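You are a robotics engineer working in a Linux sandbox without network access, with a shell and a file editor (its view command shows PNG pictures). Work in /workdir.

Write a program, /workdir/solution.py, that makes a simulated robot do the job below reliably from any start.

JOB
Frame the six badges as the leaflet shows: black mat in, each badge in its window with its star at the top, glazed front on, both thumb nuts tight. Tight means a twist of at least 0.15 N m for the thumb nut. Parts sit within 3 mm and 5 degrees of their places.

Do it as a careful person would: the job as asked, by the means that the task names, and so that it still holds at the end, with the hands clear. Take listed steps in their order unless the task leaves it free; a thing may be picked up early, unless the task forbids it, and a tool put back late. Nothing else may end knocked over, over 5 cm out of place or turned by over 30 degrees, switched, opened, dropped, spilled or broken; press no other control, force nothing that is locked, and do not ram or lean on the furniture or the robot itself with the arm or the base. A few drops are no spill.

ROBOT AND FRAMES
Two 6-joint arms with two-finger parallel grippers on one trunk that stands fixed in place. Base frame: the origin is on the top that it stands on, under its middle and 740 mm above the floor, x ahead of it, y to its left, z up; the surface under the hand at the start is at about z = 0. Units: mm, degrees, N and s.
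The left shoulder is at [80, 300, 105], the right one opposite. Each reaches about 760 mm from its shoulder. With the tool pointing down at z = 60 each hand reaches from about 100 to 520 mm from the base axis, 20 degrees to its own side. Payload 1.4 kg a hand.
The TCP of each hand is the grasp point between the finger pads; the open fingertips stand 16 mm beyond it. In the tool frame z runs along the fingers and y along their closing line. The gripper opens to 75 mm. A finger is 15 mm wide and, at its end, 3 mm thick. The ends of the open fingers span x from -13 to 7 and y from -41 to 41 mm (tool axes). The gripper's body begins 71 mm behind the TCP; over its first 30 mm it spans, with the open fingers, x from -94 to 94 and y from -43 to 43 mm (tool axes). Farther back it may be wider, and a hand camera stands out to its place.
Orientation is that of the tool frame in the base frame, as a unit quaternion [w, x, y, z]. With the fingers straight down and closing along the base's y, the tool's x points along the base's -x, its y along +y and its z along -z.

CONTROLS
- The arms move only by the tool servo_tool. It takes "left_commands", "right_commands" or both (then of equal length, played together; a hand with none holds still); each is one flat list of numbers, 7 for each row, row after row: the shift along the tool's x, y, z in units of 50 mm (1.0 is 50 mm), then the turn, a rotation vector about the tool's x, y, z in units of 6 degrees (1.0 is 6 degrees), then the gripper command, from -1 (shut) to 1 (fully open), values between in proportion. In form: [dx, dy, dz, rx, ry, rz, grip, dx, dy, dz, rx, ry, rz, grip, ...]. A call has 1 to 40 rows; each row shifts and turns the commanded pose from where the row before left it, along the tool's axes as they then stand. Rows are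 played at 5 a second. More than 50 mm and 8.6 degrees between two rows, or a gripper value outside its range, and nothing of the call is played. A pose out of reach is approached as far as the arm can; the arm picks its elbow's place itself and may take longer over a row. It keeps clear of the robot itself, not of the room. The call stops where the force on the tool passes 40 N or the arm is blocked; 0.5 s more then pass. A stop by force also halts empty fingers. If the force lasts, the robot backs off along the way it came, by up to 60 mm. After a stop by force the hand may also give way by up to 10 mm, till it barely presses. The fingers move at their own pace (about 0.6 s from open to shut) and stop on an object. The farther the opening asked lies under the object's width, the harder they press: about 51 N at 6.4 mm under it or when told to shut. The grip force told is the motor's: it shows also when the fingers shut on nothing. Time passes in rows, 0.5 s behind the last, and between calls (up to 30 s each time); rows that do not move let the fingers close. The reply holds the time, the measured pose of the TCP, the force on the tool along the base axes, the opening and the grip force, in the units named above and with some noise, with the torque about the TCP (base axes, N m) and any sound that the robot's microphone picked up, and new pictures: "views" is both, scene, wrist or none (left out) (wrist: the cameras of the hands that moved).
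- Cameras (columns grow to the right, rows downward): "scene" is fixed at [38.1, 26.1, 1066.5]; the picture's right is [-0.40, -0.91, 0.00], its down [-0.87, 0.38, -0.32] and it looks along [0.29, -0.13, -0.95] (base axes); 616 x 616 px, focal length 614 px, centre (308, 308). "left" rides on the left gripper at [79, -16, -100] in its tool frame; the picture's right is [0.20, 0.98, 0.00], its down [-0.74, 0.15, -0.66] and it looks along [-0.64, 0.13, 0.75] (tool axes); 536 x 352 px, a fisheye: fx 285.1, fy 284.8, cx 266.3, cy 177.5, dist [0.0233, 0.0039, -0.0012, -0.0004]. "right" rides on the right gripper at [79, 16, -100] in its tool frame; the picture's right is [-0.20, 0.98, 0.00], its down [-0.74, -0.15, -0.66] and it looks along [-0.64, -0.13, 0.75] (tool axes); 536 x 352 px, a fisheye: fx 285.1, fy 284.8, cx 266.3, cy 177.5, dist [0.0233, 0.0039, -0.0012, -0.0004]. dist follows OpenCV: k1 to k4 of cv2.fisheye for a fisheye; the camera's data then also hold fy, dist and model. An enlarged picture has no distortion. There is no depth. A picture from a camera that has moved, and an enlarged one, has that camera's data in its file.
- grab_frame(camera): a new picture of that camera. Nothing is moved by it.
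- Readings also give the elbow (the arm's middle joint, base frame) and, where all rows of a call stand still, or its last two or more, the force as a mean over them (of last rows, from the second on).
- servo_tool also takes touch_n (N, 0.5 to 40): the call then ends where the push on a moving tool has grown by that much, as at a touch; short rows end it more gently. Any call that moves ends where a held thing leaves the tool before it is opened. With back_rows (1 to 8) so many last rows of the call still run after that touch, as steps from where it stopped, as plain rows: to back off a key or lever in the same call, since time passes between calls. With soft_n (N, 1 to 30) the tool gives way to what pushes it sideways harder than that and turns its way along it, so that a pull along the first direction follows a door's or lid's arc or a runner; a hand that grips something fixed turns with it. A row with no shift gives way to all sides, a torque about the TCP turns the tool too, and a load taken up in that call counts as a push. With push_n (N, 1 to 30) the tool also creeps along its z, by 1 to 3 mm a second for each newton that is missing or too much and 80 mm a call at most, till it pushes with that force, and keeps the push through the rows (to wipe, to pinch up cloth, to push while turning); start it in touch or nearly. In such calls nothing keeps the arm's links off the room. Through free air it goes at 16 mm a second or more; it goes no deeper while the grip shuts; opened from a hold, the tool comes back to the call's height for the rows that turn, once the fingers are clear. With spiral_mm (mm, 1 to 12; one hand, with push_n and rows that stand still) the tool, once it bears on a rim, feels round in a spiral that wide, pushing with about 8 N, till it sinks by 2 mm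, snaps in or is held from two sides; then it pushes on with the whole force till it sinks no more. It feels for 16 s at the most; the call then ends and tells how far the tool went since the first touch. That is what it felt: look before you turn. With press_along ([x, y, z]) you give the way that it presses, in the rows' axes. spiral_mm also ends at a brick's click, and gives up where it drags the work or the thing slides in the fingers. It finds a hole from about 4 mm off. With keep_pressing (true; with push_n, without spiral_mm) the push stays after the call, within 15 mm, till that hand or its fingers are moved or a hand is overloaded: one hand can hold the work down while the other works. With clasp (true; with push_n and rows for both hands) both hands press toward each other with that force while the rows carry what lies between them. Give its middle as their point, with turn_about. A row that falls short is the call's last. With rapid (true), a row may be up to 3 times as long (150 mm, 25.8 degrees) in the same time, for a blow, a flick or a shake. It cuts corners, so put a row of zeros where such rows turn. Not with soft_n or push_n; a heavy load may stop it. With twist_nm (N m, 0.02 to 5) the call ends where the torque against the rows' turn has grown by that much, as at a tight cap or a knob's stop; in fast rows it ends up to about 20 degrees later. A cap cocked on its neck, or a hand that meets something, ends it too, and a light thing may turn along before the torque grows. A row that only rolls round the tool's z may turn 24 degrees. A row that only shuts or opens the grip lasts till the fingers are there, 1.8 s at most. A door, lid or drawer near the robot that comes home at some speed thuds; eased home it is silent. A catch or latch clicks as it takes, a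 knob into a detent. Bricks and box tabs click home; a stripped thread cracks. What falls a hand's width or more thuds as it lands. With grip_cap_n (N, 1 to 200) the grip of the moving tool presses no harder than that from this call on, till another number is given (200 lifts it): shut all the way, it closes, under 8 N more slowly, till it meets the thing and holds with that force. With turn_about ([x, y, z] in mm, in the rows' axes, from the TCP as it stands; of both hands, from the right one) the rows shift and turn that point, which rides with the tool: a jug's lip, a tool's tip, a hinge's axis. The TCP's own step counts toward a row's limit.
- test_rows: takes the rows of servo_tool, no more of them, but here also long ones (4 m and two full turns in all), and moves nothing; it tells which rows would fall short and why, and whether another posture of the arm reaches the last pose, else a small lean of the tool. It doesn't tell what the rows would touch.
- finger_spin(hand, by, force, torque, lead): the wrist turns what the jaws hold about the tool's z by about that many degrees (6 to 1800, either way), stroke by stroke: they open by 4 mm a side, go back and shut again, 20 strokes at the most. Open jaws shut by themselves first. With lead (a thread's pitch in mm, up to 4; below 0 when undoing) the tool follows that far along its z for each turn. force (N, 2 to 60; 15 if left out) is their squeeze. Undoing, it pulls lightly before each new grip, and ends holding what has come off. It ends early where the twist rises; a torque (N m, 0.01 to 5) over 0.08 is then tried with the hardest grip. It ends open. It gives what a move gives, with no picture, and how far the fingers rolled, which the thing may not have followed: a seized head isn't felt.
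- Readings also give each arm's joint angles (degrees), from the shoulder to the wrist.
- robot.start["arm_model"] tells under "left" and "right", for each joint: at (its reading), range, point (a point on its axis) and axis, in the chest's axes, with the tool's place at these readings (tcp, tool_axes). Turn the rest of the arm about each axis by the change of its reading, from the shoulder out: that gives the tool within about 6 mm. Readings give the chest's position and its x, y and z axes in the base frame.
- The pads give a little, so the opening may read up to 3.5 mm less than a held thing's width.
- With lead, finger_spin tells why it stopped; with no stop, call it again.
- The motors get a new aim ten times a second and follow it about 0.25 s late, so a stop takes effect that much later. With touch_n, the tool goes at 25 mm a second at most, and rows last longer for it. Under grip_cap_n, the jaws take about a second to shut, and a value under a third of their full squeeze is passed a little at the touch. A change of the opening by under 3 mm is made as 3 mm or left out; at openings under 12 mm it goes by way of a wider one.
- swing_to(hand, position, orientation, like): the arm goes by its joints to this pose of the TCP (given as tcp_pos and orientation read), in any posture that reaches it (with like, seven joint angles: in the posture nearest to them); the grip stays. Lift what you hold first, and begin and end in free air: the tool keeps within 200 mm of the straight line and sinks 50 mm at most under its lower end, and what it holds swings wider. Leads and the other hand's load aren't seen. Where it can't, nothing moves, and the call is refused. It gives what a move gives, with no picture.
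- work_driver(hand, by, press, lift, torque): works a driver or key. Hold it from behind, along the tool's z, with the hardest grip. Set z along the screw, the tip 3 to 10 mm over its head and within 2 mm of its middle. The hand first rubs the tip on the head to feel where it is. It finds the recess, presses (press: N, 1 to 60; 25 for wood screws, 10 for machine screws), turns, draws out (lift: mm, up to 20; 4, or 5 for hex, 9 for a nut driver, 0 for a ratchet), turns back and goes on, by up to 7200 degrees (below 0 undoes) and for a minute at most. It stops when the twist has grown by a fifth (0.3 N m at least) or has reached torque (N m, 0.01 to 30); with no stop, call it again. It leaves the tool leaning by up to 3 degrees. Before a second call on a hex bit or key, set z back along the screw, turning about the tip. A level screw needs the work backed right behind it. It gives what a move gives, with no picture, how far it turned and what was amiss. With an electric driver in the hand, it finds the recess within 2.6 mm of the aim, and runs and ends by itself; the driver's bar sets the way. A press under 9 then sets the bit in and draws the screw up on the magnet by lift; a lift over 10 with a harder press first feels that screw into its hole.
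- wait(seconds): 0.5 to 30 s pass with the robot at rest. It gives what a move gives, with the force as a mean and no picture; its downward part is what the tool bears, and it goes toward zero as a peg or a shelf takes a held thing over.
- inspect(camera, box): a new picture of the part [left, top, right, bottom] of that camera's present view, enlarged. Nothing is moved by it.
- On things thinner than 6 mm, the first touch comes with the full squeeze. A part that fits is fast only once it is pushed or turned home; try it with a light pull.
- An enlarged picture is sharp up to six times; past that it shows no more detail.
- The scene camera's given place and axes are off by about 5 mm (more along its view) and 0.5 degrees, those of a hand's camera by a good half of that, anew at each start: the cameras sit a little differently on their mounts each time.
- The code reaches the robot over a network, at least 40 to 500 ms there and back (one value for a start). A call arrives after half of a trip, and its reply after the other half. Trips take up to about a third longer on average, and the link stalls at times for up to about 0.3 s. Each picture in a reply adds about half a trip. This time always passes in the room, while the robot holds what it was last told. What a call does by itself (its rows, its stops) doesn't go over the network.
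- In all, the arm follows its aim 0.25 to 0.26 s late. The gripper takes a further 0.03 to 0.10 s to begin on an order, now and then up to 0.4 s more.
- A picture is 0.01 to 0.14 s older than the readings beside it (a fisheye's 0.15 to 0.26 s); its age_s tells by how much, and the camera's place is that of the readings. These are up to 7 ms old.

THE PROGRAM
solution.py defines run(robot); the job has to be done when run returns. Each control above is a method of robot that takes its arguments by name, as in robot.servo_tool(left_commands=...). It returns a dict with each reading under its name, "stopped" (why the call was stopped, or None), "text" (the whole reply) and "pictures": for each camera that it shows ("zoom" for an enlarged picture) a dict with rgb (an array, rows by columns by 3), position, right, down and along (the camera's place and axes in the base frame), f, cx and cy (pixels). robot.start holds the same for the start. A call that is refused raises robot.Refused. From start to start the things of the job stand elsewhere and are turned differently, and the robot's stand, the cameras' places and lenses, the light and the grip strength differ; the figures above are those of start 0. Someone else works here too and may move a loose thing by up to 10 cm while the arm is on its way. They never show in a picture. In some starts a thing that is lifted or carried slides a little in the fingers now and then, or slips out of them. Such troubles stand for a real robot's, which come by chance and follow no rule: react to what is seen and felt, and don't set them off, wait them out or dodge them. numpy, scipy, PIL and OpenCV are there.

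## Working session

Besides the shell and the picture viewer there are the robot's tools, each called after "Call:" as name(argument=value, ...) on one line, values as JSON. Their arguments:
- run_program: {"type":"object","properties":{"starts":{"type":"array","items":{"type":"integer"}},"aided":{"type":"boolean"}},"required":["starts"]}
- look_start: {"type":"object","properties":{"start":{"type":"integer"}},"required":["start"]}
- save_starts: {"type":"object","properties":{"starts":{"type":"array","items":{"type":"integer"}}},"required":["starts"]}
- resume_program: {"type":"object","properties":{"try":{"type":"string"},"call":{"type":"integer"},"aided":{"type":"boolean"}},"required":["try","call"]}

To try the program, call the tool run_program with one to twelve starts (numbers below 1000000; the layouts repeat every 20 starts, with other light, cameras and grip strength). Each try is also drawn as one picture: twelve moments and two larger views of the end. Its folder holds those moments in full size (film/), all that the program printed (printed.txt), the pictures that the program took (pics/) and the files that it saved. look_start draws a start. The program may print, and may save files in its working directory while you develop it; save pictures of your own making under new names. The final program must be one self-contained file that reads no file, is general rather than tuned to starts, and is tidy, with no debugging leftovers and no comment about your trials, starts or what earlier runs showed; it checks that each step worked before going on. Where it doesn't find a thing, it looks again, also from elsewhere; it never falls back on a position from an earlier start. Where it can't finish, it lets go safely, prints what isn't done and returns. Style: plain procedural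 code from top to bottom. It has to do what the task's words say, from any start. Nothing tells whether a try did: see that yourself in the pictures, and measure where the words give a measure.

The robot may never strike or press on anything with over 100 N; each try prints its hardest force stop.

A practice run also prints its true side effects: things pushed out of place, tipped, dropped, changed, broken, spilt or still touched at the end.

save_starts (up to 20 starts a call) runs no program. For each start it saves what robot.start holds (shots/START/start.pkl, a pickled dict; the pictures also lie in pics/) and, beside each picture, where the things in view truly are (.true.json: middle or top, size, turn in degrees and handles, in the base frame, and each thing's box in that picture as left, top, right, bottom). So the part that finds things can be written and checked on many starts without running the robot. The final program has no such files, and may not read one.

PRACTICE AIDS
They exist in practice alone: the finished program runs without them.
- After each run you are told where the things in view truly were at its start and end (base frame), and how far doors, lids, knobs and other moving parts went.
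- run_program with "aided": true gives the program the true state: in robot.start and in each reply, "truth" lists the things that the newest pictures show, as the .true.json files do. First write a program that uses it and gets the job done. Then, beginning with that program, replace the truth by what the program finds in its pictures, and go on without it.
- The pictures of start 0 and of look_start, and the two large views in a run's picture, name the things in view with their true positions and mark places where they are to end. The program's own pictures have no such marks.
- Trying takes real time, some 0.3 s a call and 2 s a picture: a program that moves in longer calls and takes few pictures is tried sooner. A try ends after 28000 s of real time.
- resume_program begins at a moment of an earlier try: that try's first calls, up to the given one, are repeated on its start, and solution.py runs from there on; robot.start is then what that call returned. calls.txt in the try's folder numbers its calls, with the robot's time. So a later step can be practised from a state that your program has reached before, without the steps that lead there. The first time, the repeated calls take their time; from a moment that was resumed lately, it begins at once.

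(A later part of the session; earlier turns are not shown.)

```bash
cd /workdir; ls; wc -l src/*.py dev/*.py; cat dev/build.sh; cat dev/x2.py
```

```text
__pycache__
dev
pics
runs
shots
solution.py
src
start0
tmp
   193 src/a_base.py
   129 src/b_motion.py
   304 src/c_vision.py
   198 src/d_find.py
   210 src/e_handle.py
   210 src/f_steps.py
    58 src/g_run.py
    66 dev/c1.py
    22 dev/c2.py
    30 dev/c3.py
    18 dev/e2.py
    18 dev/e3.py
    18 dev/e4.py
    23 dev/e5.py
    18 dev/e6.py
    26 dev/f1.py
     9 dev/g1.py
    51 dev/g2.py
    55 dev/geo.py
    73 dev/hooks.py
    13 dev/k1.py
    16 dev/k2.py
    51 dev/kin.py
    62 dev/lib0.py
    14 dev/mont.py
    76 dev/off.py
    10 dev/show.py
    15 dev/t1.py
    18 dev/t2.py
    13 dev/t3.py
    14 dev/t4.py
    24 dev/t5.py
    15 dev/t6.py
    16 dev/t7.py
    23 dev/t8.py
    13 dev/t9.py
    16 dev/x1.py
    12 dev/x2.py
     6 dev/x3.py
    20 dev/x4.py
  2176 total
#!/bin/bash
# build.sh [experiment.py]: program parts + hooks + experiment -> solution.py
cd /workdir; cat src/[a-z]_*.py dev/hooks.py $1 > solution.py; python3 -m py_compile solution.py && wc -l solution.py
_run, _persist = run, persist
def persist(step, *a):
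    r = _persist(step, *a); tag = (a[0] if a else step.__name__).replace(' ', '_'); say('STEP', tag, r); checkpoint(tag); return r
_stroke = stroke
def stroke(hand):
    r = _stroke(hand); say('  stroke', hand, r); return r
_watch_nut = watch_nut
def watch_nut(hand, name):
    r = _watch_nut(hand, name); say('  watch_nut', r, 'F', force(hand)); return r
def run(real):
    try: _run(_wrap_robot(real))
    except Exception: print(_tb.format_exc()[-600:])
```

```bash
cd /workdir; cat src/a_base.py src/b_motion.py
```

```text
"""Frames six badges in the shadow box: mat, badges, glazed front, two thumb nuts.

Units are mm and degrees. A pose is a 4 x 4 matrix in the base frame. A thing's own
frame lies in the middle of its top face, with z up and x toward the top of the picture.
"""
import cv2
import numpy as np
from scipy.optimize import least_squares

# The leaflet: the badges in the order of its steps, each with its window's place in the mat.
WINDOWS = {"green": (31, -61), "yellow": (31, 0), "red": (31, 61),
           "orange": (-31, -61), "purple": (-31, 0), "blue": (-31, 61)}
HUES = {"red": 357, "orange": 29, "yellow": 50, "green": 142, "blue": 217, "purple": 272}

# The kit.
FRAME_OUTER, FRAME_INNER, MAT_HALF = (85, 115), (65, 95), (64, 94)
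BOX_TOP, BOX_DEPTH, BOARD_TOP, CHAMFER = 27.0, 13.0, 9.0, 1.5
STUD_Y, STUD_HEIGHT, PITCH = 105.0, 23.0, 1.0
STUDS = {"left nut": (0, STUD_Y), "right nut": (0, -STUD_Y)}
WINDOW_RADIUS, BADGE_RADIUS = 23.0, 22.0
NUT_RADIUS, NUT_GRIP, BORE_RADIUS = 11.72, 9.4, 3.2
RING_RADII, STAR_OFFSET, STAR_RADII = (17.4, 18.4), 7.2, (7.4, 2.8)
THICKNESS = {"box": 18.0, "front": 15.0, "mat": 3.0, "badge": 8.0, "nut": 14.0}
SIZES = {"box": 115, "front": 115, "mat": 94, "badge": 22, "nut": 12}  # from the middle to the end

# The robot.
SIDE = {"left": 1, "right": -1}
JOINTS = [0, 1, 3, 4, 5, 6]
FRICTION = np.array([0.4, 1.6, 1.15, 1.1, 1.15, 1.05])  # how far each joint trails its aim
SAG = np.array([0, 0, 0.35, 0, 0, 0])
FINGERTIP, TRUNK_RADIUS = 16.0, 80.0
# For each kind of thing: the opening with which to come down, its width in the grip, and the squeeze.
GRIPS = {"mat": (36, 18, 25), "badge": (57, 44, 25), "front": (40, 20, 50), "nut": (40, 24, 25)}
HOVER = {"mat": 18, "badge": 17, "front": 30, "nut": 22}  # how far above its place a thing is lined up
CLEAR_HEIGHT = 65.0  # above the studs and their nuts, the highest things on the board
STROKE_ROLL = 112.0  # a stroke on a nut goes from this roll of the tool to its opposite
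NUDGES = [(0, 0), (0, 0), (0, 1.2), (0, -1.2), (1.2, 0), (-1.2, 0), (0, 0)]  # aims in turn at a stud
TWIST = 0.3  # N m; twice what the nuts need

robot = None
arms = {}
things = {}  # name -> the pose in which it was last seen
seats = {}  # badge -> its measured pose in the box's frame


# ---------------------------------------------------------------- poses

def pose(position=(0, 0, 0), turn=(0, 0, 0)):
    result = np.eye(4)
    result[:3, :3] = cv2.Rodrigues(np.radians(np.array(turn, float)))[0]
    result[:3, 3] = position
    return result


def inverse(frame):
    return np.linalg.inv(frame)


def carry(frame, points):
    return np.asarray(points, float) @ frame[:3, :3].T + frame[:3, 3]


def difference(to, start):
    """The shift and the turn, along the base axes, that lead from start to to."""
    turn = cv2.Rodrigues(to[:3, :3] @ start[:3, :3].T)[0].ravel()
    return np.r_[to[:3, 3] - start[:3, 3], np.degrees(turn)]


def moved(frame, shift=(0, 0, 0), turn=(0, 0, 0)):
    """The frame shifted along the base axes and turned about its own origin."""
    result = pose(turn=turn) @ frame
    result[:3, 3] = frame[:3, 3] + shift
    return result


def raised(frame, height):
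    return moved(frame, (0, 0, height))


def yaw_of(frame):
    return np.degrees(np.arctan2(frame[1, 0], frame[0, 0]))


def tilt_of(frame):
    return np.degrees(np.arccos(min(1.0, abs(frame[2, 2]))))


def levelled(frame):
    return pose(frame[:3, 3], (0, 0, yaw_of(frame)))


def wrapped(angle, period=360):
    return (angle + period / 2) % period - period / 2


def heading(angle):
    return np.array([np.cos(np.radians(angle)), np.sin(np.radians(angle)), 0.0])


def hand_pose(tips, yaw, tilt=0.0):
    """The tool pointing down with its fingertips at tips. Its camera looks toward yaw,
    and the fingers point forward by tilt."""
    return pose(tips, (0, 0, yaw)) @ pose(turn=(0, 180 - tilt, 0)) @ pose((0, 0, -FINGERTIP))


def kind_of(name):
    return "badge" if name in WINDOWS else name.split()[-1]


# ---------------------------------------------------------------- the arms' geometry

def set_up_arm(hand):
    start = robot.start
    model, chest = start["arm_model"][hand], np.array(start["chest position"])
    axes = np.array(model["axis"])[JOINTS]
    u, _, vt = np.linalg.svd(np.array(model["tool_axes"]).T)
    rest = pose(np.array(model["tcp"]) + chest)
    rest[:3, :3] = u @ vt
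    at = np.array(model["at"])[JOINTS]
    mount = inverse(rest) @ camera_pose(start["pictures"][hand])
    arms[hand] = {
        "at": at, "range": np.array(model["range"])[JOINTS], "rest": rest,
        "points": np.array(model["point"])[JOINTS] + chest,
        "axes": axes / np.linalg.norm(axes, axis=1)[:, None],
        "stated mount": mount, "mount": mount, "offsets": np.zeros(6), "base": np.eye(4),
        "joints": at, "slack": np.zeros(6), "grip": 1.0, "gap": start[hand + "_finger_gap"],
        "held": None, "in hand": None, "taken from": None, "parked": False,
        "spread": [30, 30, 15, 4, 4, 6]}


def chain(hand, joints):
    """The tool's pose as the robot reads it at these joint angles, and its Jacobian."""
    arm, frame, axes, points = arms[hand], np.eye(4), [], []
    for axis, point, angle in zip(arm["axes"], arm["points"], joints - arm["at"]):
        axes.append(frame[:3, :3] @ axis)
        points.append(carry(frame, point))
        link = pose(turn=axis * angle)
        link[:3, 3] = point - link[:3, :3] @ point
        frame = frame @ link
    frame = frame @ arm["rest"]
    shifts = np.radians(np.cross(axes, frame[:3, 3] - np.array(points)))
    return frame, np.hstack([shifts, axes]).T


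def unchain(hand, frame, joints):
    """The joint angles at which the robot reads this pose, or None."""
    for _ in range(30):
        now, jacobian = chain(hand, joints)
        error = difference(frame, now)
        if np.abs(error).max() < 2e-3:
            return joints
        step = np.linalg.solve(jacobian.T @ jacobian + 1e-4 * np.eye(6), jacobian.T @ error)
        joints = joints + step * min(1.0, 25 / np.abs(step).max())
    return None


def tool(hand, joints=None):
    """Where the tool truly is, after calibration."""
    arm = arms[hand]
    return arm["base"] @ chain(hand, (arm["joints"] if joints is None else joints) + arm["offsets"])[0]


def bearing(hand, point):
    """The direction and the distance of a point from the arm's upright axis."""
    x, y = point[:2] - carry(arms[hand]["base"], arms[hand]["points"][0])[:2]
    return np.degrees(np.arctan2(y, x)), np.hypot(x, y)


def solve(hand, frame, margin=2.0):
    """The joint readings that truly bring the tool to this pose, or None if it is out of reach."""
    arm = arms[hand]
    frame = inverse(arm["base"]) @ frame
    azimuth = np.degrees(np.arctan2(*(frame[:3, 3] - arm["points"][0])[1::-1]))
    roll = wrapped(yaw_of(frame) + 180 - azimuth)
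    guess = np.array([azimuth * arm["axes"][0, 2], 25, 90, 65, 90, roll * arm["axes"][5, 2]])
    joints = unchain(hand, frame, guess)
    if joints is None:
        return None
    joints = joints - arm["offsets"]
    low, high = arm["range"].T
    return joints if np.all((joints > low + margin) & (joints < high - margin)) and joints[2] > 25 else None


def solve_leaning(hand, frame, margin=2.0):
    """As solve, but the fingers may point outward as far as the reach demands."""
    outward = heading(bearing(hand, frame[:3, 3])[0] - 90)
    for lean in range(0, 41, 1):
        joints = solve(hand, moved(frame, turn=outward * lean), margin)
        if joints is not None:
            return joints
    raise RuntimeError(f"the {hand} hand cannot reach {frame[:3, 3].round()}")


# ---------------------------------------------------------------- moving

def take_readings(reply):
    for hand, arm in arms.items():
        w, *vector = reply[hand + "_orientation"]
        size = max(np.linalg.norm(vector), 1e-9)
        frame = pose(reply[hand + "_tcp_pos"], np.array(vector) / size * np.degrees(2 * np.arctan2(size, w)))
        read = np.array(reply[hand + "_joint angles"])[JOINTS]
        joints = unchain(hand, frame, read)
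        arm["joints"] = read if joints is None else joints
        arm["gap"] = reply[hand + "_finger_gap"]
    return reply


def send(hand, rows, **options):
    for first in range(0, len(rows), 40):
        commands = [float(value) for row in rows[first:first + 40] for value in (*row, arms[hand]["grip"])]
        reply = take_readings(robot.servo_tool(**{hand + "_commands": commands}, **options))
        if reply["stopped"]:
            arms[hand]["slack"] = SAG / FRICTION
            break
    return reply


def follow(hand, path, **options):
    """Leads the joints through path. Each aim runs ahead of its joint by the friction's share."""
    arm, rows = arms[hand], []
    joints = arm["joints"]
    aim = chain(hand, joints - SAG + arm["slack"] * FRICTION)[0]
    for goal in path:
        arm["slack"] = np.where(np.abs(goal - joints) > 0.01, np.sign(goal - joints), arm["slack"])
        step = difference(chain(hand, goal - SAG + arm["slack"] * FRICTION)[0], aim)
        count = int(max(np.linalg.norm(step[:3]) / 48, np.linalg.norm(step[3:]) / 8.3)) + 1
        for _ in range(count):
            rows.append(np.r_[step[:3] @ aim[:3, :3] / 50, step[3:] @ aim[:3, :3] / 6] / count)
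            aim = moved(aim, step[:3] / count, step[3:] / count)
        joints = goal
    arm["parked"] = False
    return send(hand, rows, **options)


def line(hand, start, end, stride):
    """Joint angles along the straight way between two poses, stride mm apart."""
    step = difference(end, start)
    count = int(max(np.linalg.norm(step[:3]) / stride, np.linalg.norm(step[3:5]) / 5)) + 1
    path = [solve_leaning(hand, moved(start, step[:3] * share, step[3:] * share))
            for share in np.linspace(0, 1, count + 1)[1:]]
    return path


def underhang(hand, frame):
    """How far the fingertips, or what they hold, reach below the TCP in this pose."""
    arm = arms[hand]
    points = [(-7, 0, FINGERTIP), (7, 0, FINGERTIP)]
    if arm["held"]:
        points = np.vstack([points, carry(arm["in hand"], np.vstack(solids(arm["held"])))])
    return frame[2, 3] - carry(frame, points)[:, 2].min()


def travel(hand, goal):
    """Goes to goal up, across and down, with the other hand out of the way."""
    other = "left" if hand == "right" else "right"
    if not arms[other]["parked"]:
        park(other)
    go_over(hand, goal)


def go_over(hand, goal):
    start = tool(hand)
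    ends = [raised(frame, max(0, CLEAR_HEIGHT + underhang(hand, frame) - frame[2, 3])) for frame in (start, goal)]
    step = difference(goal, start)
    if np.linalg.norm(step[:2]) < 15 and np.linalg.norm(step[3:]) < 10:
        path = line(hand, start, goal, 8)
    else:
        path = line(hand, start, ends[0], 12)
        first, last = path[-1], solve_leaning(hand, ends[1])
        count = int(max(np.linalg.norm(step[:2]) / 28, np.abs(last - first).max() / 7)) + 1
        for share in np.linspace(0, 1, count + 1)[1:]:
            between = tool(hand, first + share * (last - first))
            between[:3, 3] = ends[0][:3, 3] + share * (ends[1][:3, 3] - ends[0][:3, 3])
            path.append(solve_leaning(hand, between))
        path += line(hand, ends[1], goal, 12)
    expect_free(follow(hand, path + path[-1:]))


def expect_free(reply):
    if reply["stopped"]:
        raise RuntimeError(f"a move was stopped: {reply['stopped']}")


def park(hand):
    go_over(hand, hand_pose((270, SIDE[hand] * 390, 100), SIDE[hand] * 15))
    arms[hand]["parked"] = True


def settle(hand, goal, within, tries, lever=0):
    """Brings the tool exactly to goal. Every joint backs off and comes in slowly from the side
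    from which it will go on down, so that friction and backlash are the same each time."""
    arm = arms[hand]
    joints = solve_leaning(hand, goal, 3.0)
    down = np.linalg.solve(chain(hand, joints + arm["offsets"])[1], [0, 0, -1, 0, 0, 0])
    back = np.where(np.abs(down) > 0.02, np.sign(down), 1) * [0.8, 0.5, 0.7, 0.7, 0.8, 1.0]
    for attempt in range(tries):
        end = joints if attempt < 2 else (joints + arm["joints"]) / 2
        path = line(hand, tool(hand), tool(hand, end - back), 8)
        expect_free(follow(hand, path + [end - back * share for share in (1, 0.9, 0.7, 0.5, 0.3, 0.15, 0.05, 0)]))
        error = difference(tool(hand, joints), tool(hand))
        if attempt > 0 and error[2] < -3.5:
            raise RuntimeError(f"something is in the way of the {hand} hand")
        if np.hypot(np.linalg.norm(error[:2]), lever * np.radians(error[5])) < within and abs(error[2]) < within + 1.2:
            break
    return error


def sink(hand, height, stride=2.0, **options):
    """Moves straight down (or up) until the TCP is at this height."""
    start = tool(hand)
    path = line(hand, start, raised(start, height - start[2, 3]), stride)
    for joints in path:
        joints[[0, 4, 5]] = arms[hand]["joints"][[0, 4, 5]]
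    return follow(hand, path, **options)


def set_gap(hand, gap, force=None):
    arms[hand]["grip"] = float(np.clip(gap / 37.5 - 1, -1, 1))
    options = {"grip_cap_n": force} if force else {}
    return send(hand, [np.zeros(6)] * 2, **options)
```

```bash
cd /workdir; cat src/c_vision.py
```

```text
# ---------------------------------------------------------------- pictures

def camera_pose(picture):
    u, _, vt = np.linalg.svd(np.array([picture["right"], picture["down"], picture["along"]]).T)
    frame = pose(picture["position"])
    frame[:3, :3] = u @ vt
    return frame


def project(picture, points):
    """Pixel places and depths of points in an enlarged picture."""
    local = carry(inverse(picture["pose"]), points)
    depth = np.maximum(local[..., 2], 1.0)
    return local[..., :2] / depth[..., None] * picture["f"] + (picture["cx"], picture["cy"]), depth


def sample(image, places):
    places = np.clip(places, -1e4, 1e4).astype(np.float32)
    return cv2.remap(image, places[..., 0], places[..., 1], cv2.INTER_LINEAR)


def zoom_box(camera, points):
    """The part of the camera's plain view that holds these points."""
    data = robot.start["pictures"][camera]
    frame = camera_pose(data) if camera == "scene" else tool(camera) @ arms[camera]["mount"]
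    local = carry(inverse(frame), points)
    aside = np.hypot(local[:, 0], local[:, 1]) + 1e-9
    angle = np.arctan2(aside, local[:, 2])
    spread = angle * (1 + data["dist"][0] * angle ** 2) if "dist" in data else np.tan(np.minimum(angle, 1.4))
    places = local[:, :2] * (data["f"] * spread / aside)[:, None] + (data["cx"], data["cy"])
    size = np.array(data["rgb"].shape[1::-1])
    border = np.array([0 if camera == "scene" else 45, 0])
    low = np.clip(places.min(0), border, size - border - 40)
    high = np.clip(places.max(0), low + 40, size - border)
    return [int(value) for value in (*low, *high)]


def look(camera, points):
    """An enlarged picture of these points, with its true pose and the pixels that the hand leaves free."""
    picture = dict(robot.inspect(camera=camera, box=zoom_box(camera, points))["pictures"]["zoom"])
    picture["pose"] = camera_pose(picture)
    picture["free"] = np.pad(np.ones(np.array(picture["rgb"].shape[:2]) - 8, np.float32), 4)
    picture["colour"] = cv2.GaussianBlur(picture["rgb"].astype(np.float32), (0, 0), 0.7)
    if camera != "scene":
        arm = arms[camera]
        picture["pose"] = tool(camera) @ arm["mount"]
        cover(picture, tool(camera), gripper_solids(arm["gap"]))
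    return picture


def cover(picture, frame, pieces):
    """Marks what these convex pieces hide."""
    free = picture["free"].copy()
    for corners in pieces:
        places, _ = project(picture, carry(frame, corners))
        cv2.fillConvexPoly(free, cv2.convexHull(np.clip(places, -2e4, 2e4).astype(np.int32)), 0)
    picture["free"] = free


def block(x, y, z):
    return np.array([(a, b, c) for a in x for b in y for c in z], float)


def gripper_solids(gap):
    pieces = [block((-40, 10), (-52, 52), (-100, -68))]
    for side in (-1, 1):
        tip = block((-8, 8), side * (gap / 2 + np.array([-1, 4.5])), (17,))
        middle = block((-36, 9), side * (gap / 2 + np.array([-1, 12])), (-22,))
        root = block((-36, 10), side * (gap / 2 + np.array([-1, 24])), (-50, -72))
        pieces += [np.vstack([tip, middle]), np.vstack([middle, root])]
    return pieces


# ---------------------------------------------------------------- what the things look like

def arc(radius, z=0.0, centre=(0, 0), count=40):
    """Points of a circle, with their tangents."""
    angle = (np.arange(count) + 0.5) * 2 * np.pi / count
    cos, sin = np.cos(angle), np.sin(angle)
    return np.c_[centre[0] + radius * cos, centre[1] + radius * sin, np.full(count, z), -sin, cos, 0 * cos]


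def stretch(start, end, count):
    """Points of a straight edge, with their tangents."""
    start, along = np.array(start, float), np.subtract(end, start)
    shares = (np.arange(count) + 1.0) / (count + 1)
    return np.c_[start + np.outer(shares, along), np.tile(along / np.linalg.norm(along), (count, 1))]


def reverse(edge):
    return edge * [1, 1, 1, -1, -1, -1]


def rectangle(half, z=0.0, count=30):
    corners = [(x * half[0], y * half[1], z) for x, y in ((-1, -1), (1, -1), (1, 1), (-1, 1), (-1, -1))]
    return np.vstack([stretch(start, end, count) for start, end in zip(corners, corners[1:])])


def star_corners():
    angle = np.arange(10) * np.pi / 5
    radius = np.tile(STAR_RADII, 5)
    return np.c_[STAR_OFFSET + radius * np.cos(angle), radius * np.sin(angle), np.zeros(10)]


def solids(name):
    """Convex pieces that enclose a thing."""
    kind = kind_of(name)
    heights = (0, -THICKNESS[kind])
    if kind == "mat":
        return [block((-65, 65), (-95, 95), heights)]
    if kind in ("box", "front"):
        return [block(x, y, heights) for side in (-1, 1) for x, y in (
            ((side * 64, side * 86), (-116, 116)), ((-86, 86), (side * 94, side * 116)))]
    radius = BADGE_RADIUS if kind == "badge" else NUT_RADIUS
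    return [np.vstack([arc(radius + 0.5, z, count=16)[:, :3] for z in heights])]


def outward(edge):
    return np.c_[edge[:, 4], -edge[:, 3], edge[:, 5]]


def facing(edge, eye):
    """How far the upright face under each point of an edge is turned toward the eye, from -1 to 1."""
    sight = eye - edge[:, :3]
    return (sight * outward(edge)).sum(1) / np.linalg.norm(sight, axis=1)


def outline(shape, eye):
    """The edges that show from eye, in the thing's frame, each with the marked side on its left."""
    if shape in ("box", "front"):
        edge = np.vstack([rectangle(FRAME_OUTER), reverse(rectangle(FRAME_INNER))])
        edge = edge[np.abs(facing(edge, eye) - 0.07) > 0.08]
        chamfer_shows = ((eye - edge[:, :3]) * (outward(edge) + (0, 0, 1))).sum(1) > 0
        edge[:, :3] -= CHAMFER * np.where(chamfer_shows[:, None], (0, 0, 1), outward(edge))
        return edge
    if shape == "mat":
        windows = [reverse(arc(WINDOW_RADIUS, -0.6, middle)) for middle in WINDOWS.values()]
        edge = np.vstack([rectangle(MAT_HALF, -0.6), *windows])
        return edge[facing(edge, eye) < 0]
    if shape == "window":
        edge = reverse(arc(WINDOW_RADIUS, -0.6, count=120))
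        return edge[facing(edge, eye) < 0]
    if shape == "nut":
        rim, foot, bore = arc(NUT_RADIUS, -0.5), arc(NUT_RADIUS, -NUT_GRIP), arc(BORE_RADIUS, count=30)
        return np.vstack([rim[facing(rim, eye) < 0], reverse(rim[facing(rim, eye) > 0.2]),
                          foot[facing(foot, eye) > 0.1], bore[facing(bore, eye) < 0.1]])
    if shape == "display":
        edge = outline("badge", eye)
        return np.vstack([np.c_[carry(seat, edge[:, :3]), edge[:, 3:] @ seat[:3, :3].T] for seat in seats.values()])
    ring = [arc(RING_RADII[1], count=60), reverse(arc(RING_RADII[0], count=60))]
    star = star_corners()
    points = [stretch(start, end, 3) for start, end in zip(star, np.roll(star, -1, 0))]
    return np.vstack(ring + (points if shape == "badge" else []))


def marking(colour, shape):
    """A grey picture in which the marked side of a shape's edges is the brighter one."""
    red, green, blue = np.moveaxis(colour, 2, 0)
    if shape in ("box", "front"):
        return np.log(blue + 20) * 2 + 8 * (blue - green) / (red + green + blue + 30)
    if shape in ("mat", "window"):
        return -np.log(red + green + 20)
    if shape == "nut":
        return np.log((red + 8) / (blue + 8)) * 2
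    return np.minimum(np.minimum(red, green), blue) / 100


# ---------------------------------------------------------------- measuring a pose from edges

def find_edges(picture, grey, points, tangents, reach):
    """Searches across each expected edge. Gives the places found, the search directions and the contrasts."""
    places, depth = project(picture, points)
    along = project(picture, points + 0.1 * tangents)[0] - places
    along /= np.linalg.norm(along, axis=1)[:, None] + 1e-9
    across = np.c_[-along[:, 1], along[:, 0]]
    span = np.clip(reach * picture["f"] / depth, 2, 70)[:, None]
    steps = np.arange(-np.ceil(span.max()) - 3, np.ceil(span.max()) + 3.1, 0.5)
    lanes = [places[:, None] + steps[:, None] * across[:, None] + side * along[:, None] for side in (-1.5, 0, 1.5)]
    colour = sum(sample(picture["colour"], lane) for lane in lanes) / 3
    level = sum(sample(grey, lane) for lane in lanes) / 3
    free = sample(picture["free"], lanes[1]) > 0.99
    contrast = (level[:, :-8] - level[:, 8:]) * (free[:, :-8] & free[:, 8:])
    steep = np.maximum(np.linalg.norm(colour[:, 2:-6] - colour[:, 6:-2], axis=2), 30 * (level[:, 2:-6] - level[:, 6:-2]))
    steps = steps[4:-4]
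    score = steep * np.clip(contrast / 0.2, 0, 1) * (1 - 0.5 * (steps / span) ** 2) * (np.abs(steps) <= span)
    row, best = np.arange(len(points)), np.clip(score.argmax(1), 1, len(steps) - 2)
    before, peak, after = (steep[row, best + k] for k in (-1, 0, 1))
    offset = steps[best] + 0.25 * np.clip((before - after) / np.minimum(before - 2 * peak + after, -1e-6), -2, 2)
    shows = free[:, len(steps) // 2 + 4] & (depth > 20)
    return places + offset[:, None] * across, across, shows, np.where(score[row, best] > 4, contrast[row, best], 0)


def fit(pictures, shape, guess, spread, reach):
    """Refines a guessed pose, good to about spread, on the edges within reach mm of it.
    Gives the pose and the share of the expected edges that it agrees with."""
    greys = [marking(picture["colour"], shape) for picture in pictures]
    frame, doubt = guess, np.diag(1 / np.array(spread, float) ** 2)
    for stage in [reach * 0.6 ** k for k in range(12) if reach * 0.6 ** k > 0.5] + [0.5, 0.4]:
        found = []
        for picture, grey in zip(pictures, greys):
            edge = outline(shape, carry(inverse(frame), picture["pose"][:3, 3]))
            places, across, shows, contrast = find_edges(
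                picture, grey, carry(frame, edge[:, :3]), edge[:, 3:] @ frame[:3, :3].T, stage)
            found.append((picture, edge[shows, :3], places[shows], across[shows], contrast[shows] > 0.1))
        for _ in range(4):
            normal, pull, agreed = doubt.copy(), doubt @ difference(guess, frame), []
            for picture, points, places, across, sharp in found:
                points = carry(frame, points)
                now, depth = project(picture, points)
                miss = ((places - now) * across).sum(1)
                lean = ((now - (picture["cx"], picture["cy"])) * across).sum(1)
                slope = np.c_[across * picture["f"], -lean] / depth[:, None] @ picture["pose"][:3, :3].T
                rows = np.c_[slope, np.radians(np.cross(points - frame[:3, 3], slope))]
                tolerance = np.maximum(0.5, 0.3 * stage * picture["f"] / depth)
                weight = sharp / (tolerance ** 2 + miss ** 2) / 4
                normal += rows.T @ (rows * weight[:, None])
                pull += rows.T @ (weight * miss)
                agreed.append(sharp & (np.abs(miss) < 2 * tolerance))
            step = np.linalg.solve(normal, pull)
            frame = moved(frame, step[:3], step[3:])
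    agreed = np.concatenate(agreed)
    return frame, agreed.sum() / max(len(agreed), 0.3 * len(edge))


def measure(pictures, shape, guess, spread, reach):
    """As fit, but searches farther afield if few edges agree."""
    best = fit(pictures, shape, guess, spread, reach)
    if best[1] < 0.85:
        wide = fit(pictures, shape, guess, 2 * np.array(spread), 2.2 * reach)
        best = wide if wide[1] > best[1] + 0.05 else best
    return best


# ---------------------------------------------------------------- spotting things in a view from above

def from_above(picture, image, centre, half, step):
    """The image as it would show from straight above on the level plane through centre."""
    axis = np.arange(-half, half + 0.01, step)
    grid = np.stack(np.meshgrid(axis, axis, [0], indexing="ij"), -1)[:, :, 0] + centre
    places, depth = project(picture, grid)
    blur = np.clip(0.35 * step * picture["f"] / depth[len(axis) // 2, len(axis) // 2], 0.3, 3)
    free = sample(picture["free"], places) * (depth > 20)
    return sample(cv2.GaussianBlur(image, (0, 0), blur), places), free, grid


def stencil(kind, step, yaw):
    """Where a thing turned by yaw shows its mark, and where it does not."""
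    size = 23 if kind in ("badge", "nut") else 160
    axis = np.arange(-(size // step), size // step + 1) * step
    x, y = np.meshgrid(axis, axis, indexing="ij")
    radius = np.hypot(x, y)
    cos, sin, _ = heading(yaw)
    x, y = np.abs(x * cos + y * sin), np.abs(y * cos - x * sin)
    if kind == "badge":
        return np.abs(radius - np.mean(RING_RADII)) < 0.8, np.abs(radius - 22) < 1
    if kind == "nut":
        return radius < 11, np.abs(radius - 19) < 4
    if kind == "mat":
        inside = np.minimum(MAT_HALF[0] - x, MAT_HALF[1] - y)
        window = np.hypot(x - 31, np.minimum(y, np.abs(y - 61)))
        return (inside > 0) & (window > WINDOW_RADIUS), (window < WINDOW_RADIUS - 3) | (np.abs(inside + 8) < 6)
    rail = np.abs(np.minimum(FRAME_OUTER[0] - x, FRAME_OUTER[1] - y) - 10)
    return rail < 10, (rail > 12) & (rail < 26)


def mark_from_above(picture, kind, centre, half, step):
    colour, free, grid = from_above(picture, picture["colour"], centre, half, step)
    red, green, blue = np.moveaxis(colour, 2, 0)
    if kind == "badge":
        white = cv2.morphologyEx(colour.min(2), cv2.MORPH_TOPHAT, np.ones((5, 5)))
        mark = np.clip(cv2.dilate(white, np.ones((3, 3))) / 50, 0, 1)
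    elif kind == "nut":
        brass = marking(colour, "nut")
        ground = cv2.medianBlur(np.uint8(np.clip(brass * 60, 90, 255)), 81) / 60
        mark = np.clip((brass - ground - 0.15) / 0.3, 0, 1)
    elif kind == "mat":
        mark = np.clip((120 - colour.max(2)) / 50, 0, 1) * np.clip((45 - np.abs(red - blue)) / 20, 0, 1)
    else:
        mark = np.clip(np.maximum(20 * (np.minimum(red, blue) - green) / (red + green + blue + 30),
                                  (blue - 225) / 20), 0, 1)
    return mark.astype(np.float32), free.astype(np.float32), grid


def candidates(picture, kind, centre, half, count):
    """The likeliest poses of things of this kind, at the height of centre and within half of it."""
    step, margin, yaws = (0.7, 25, [0]) if kind in ("badge", "nut") else (3.0, 130, range(-90, 90, 4))
    mark, free, grid = mark_from_above(picture, kind, centre, half + margin, step)
    scores = []
    for yaw in yaws:
        marked, plain = ((part / part.sum()).astype(np.float32) for part in stencil(kind, step, yaw))
        scores.append(cv2.filter2D((1.5 * mark - 0.5) * free, -1, marked, borderType=cv2.BORDER_CONSTANT)
                      - cv2.filter2D(mark * free, -1, plain, borderType=cv2.BORDER_CONSTANT))
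    score, turn = np.max(scores, 0), np.argmax(scores, 0)
    score[np.abs(grid - centre).max(2) > half] = 0
    result = []
    for _ in range(count):
        best = np.unravel_index(score.argmax(), score.shape)
        if score[best] < 0.1:
            break
        result.append(pose(grid[best], (0, 0, yaws[turn[best]])))
        score[np.linalg.norm(grid - grid[best], axis=2) < margin] = 0
    return result
```

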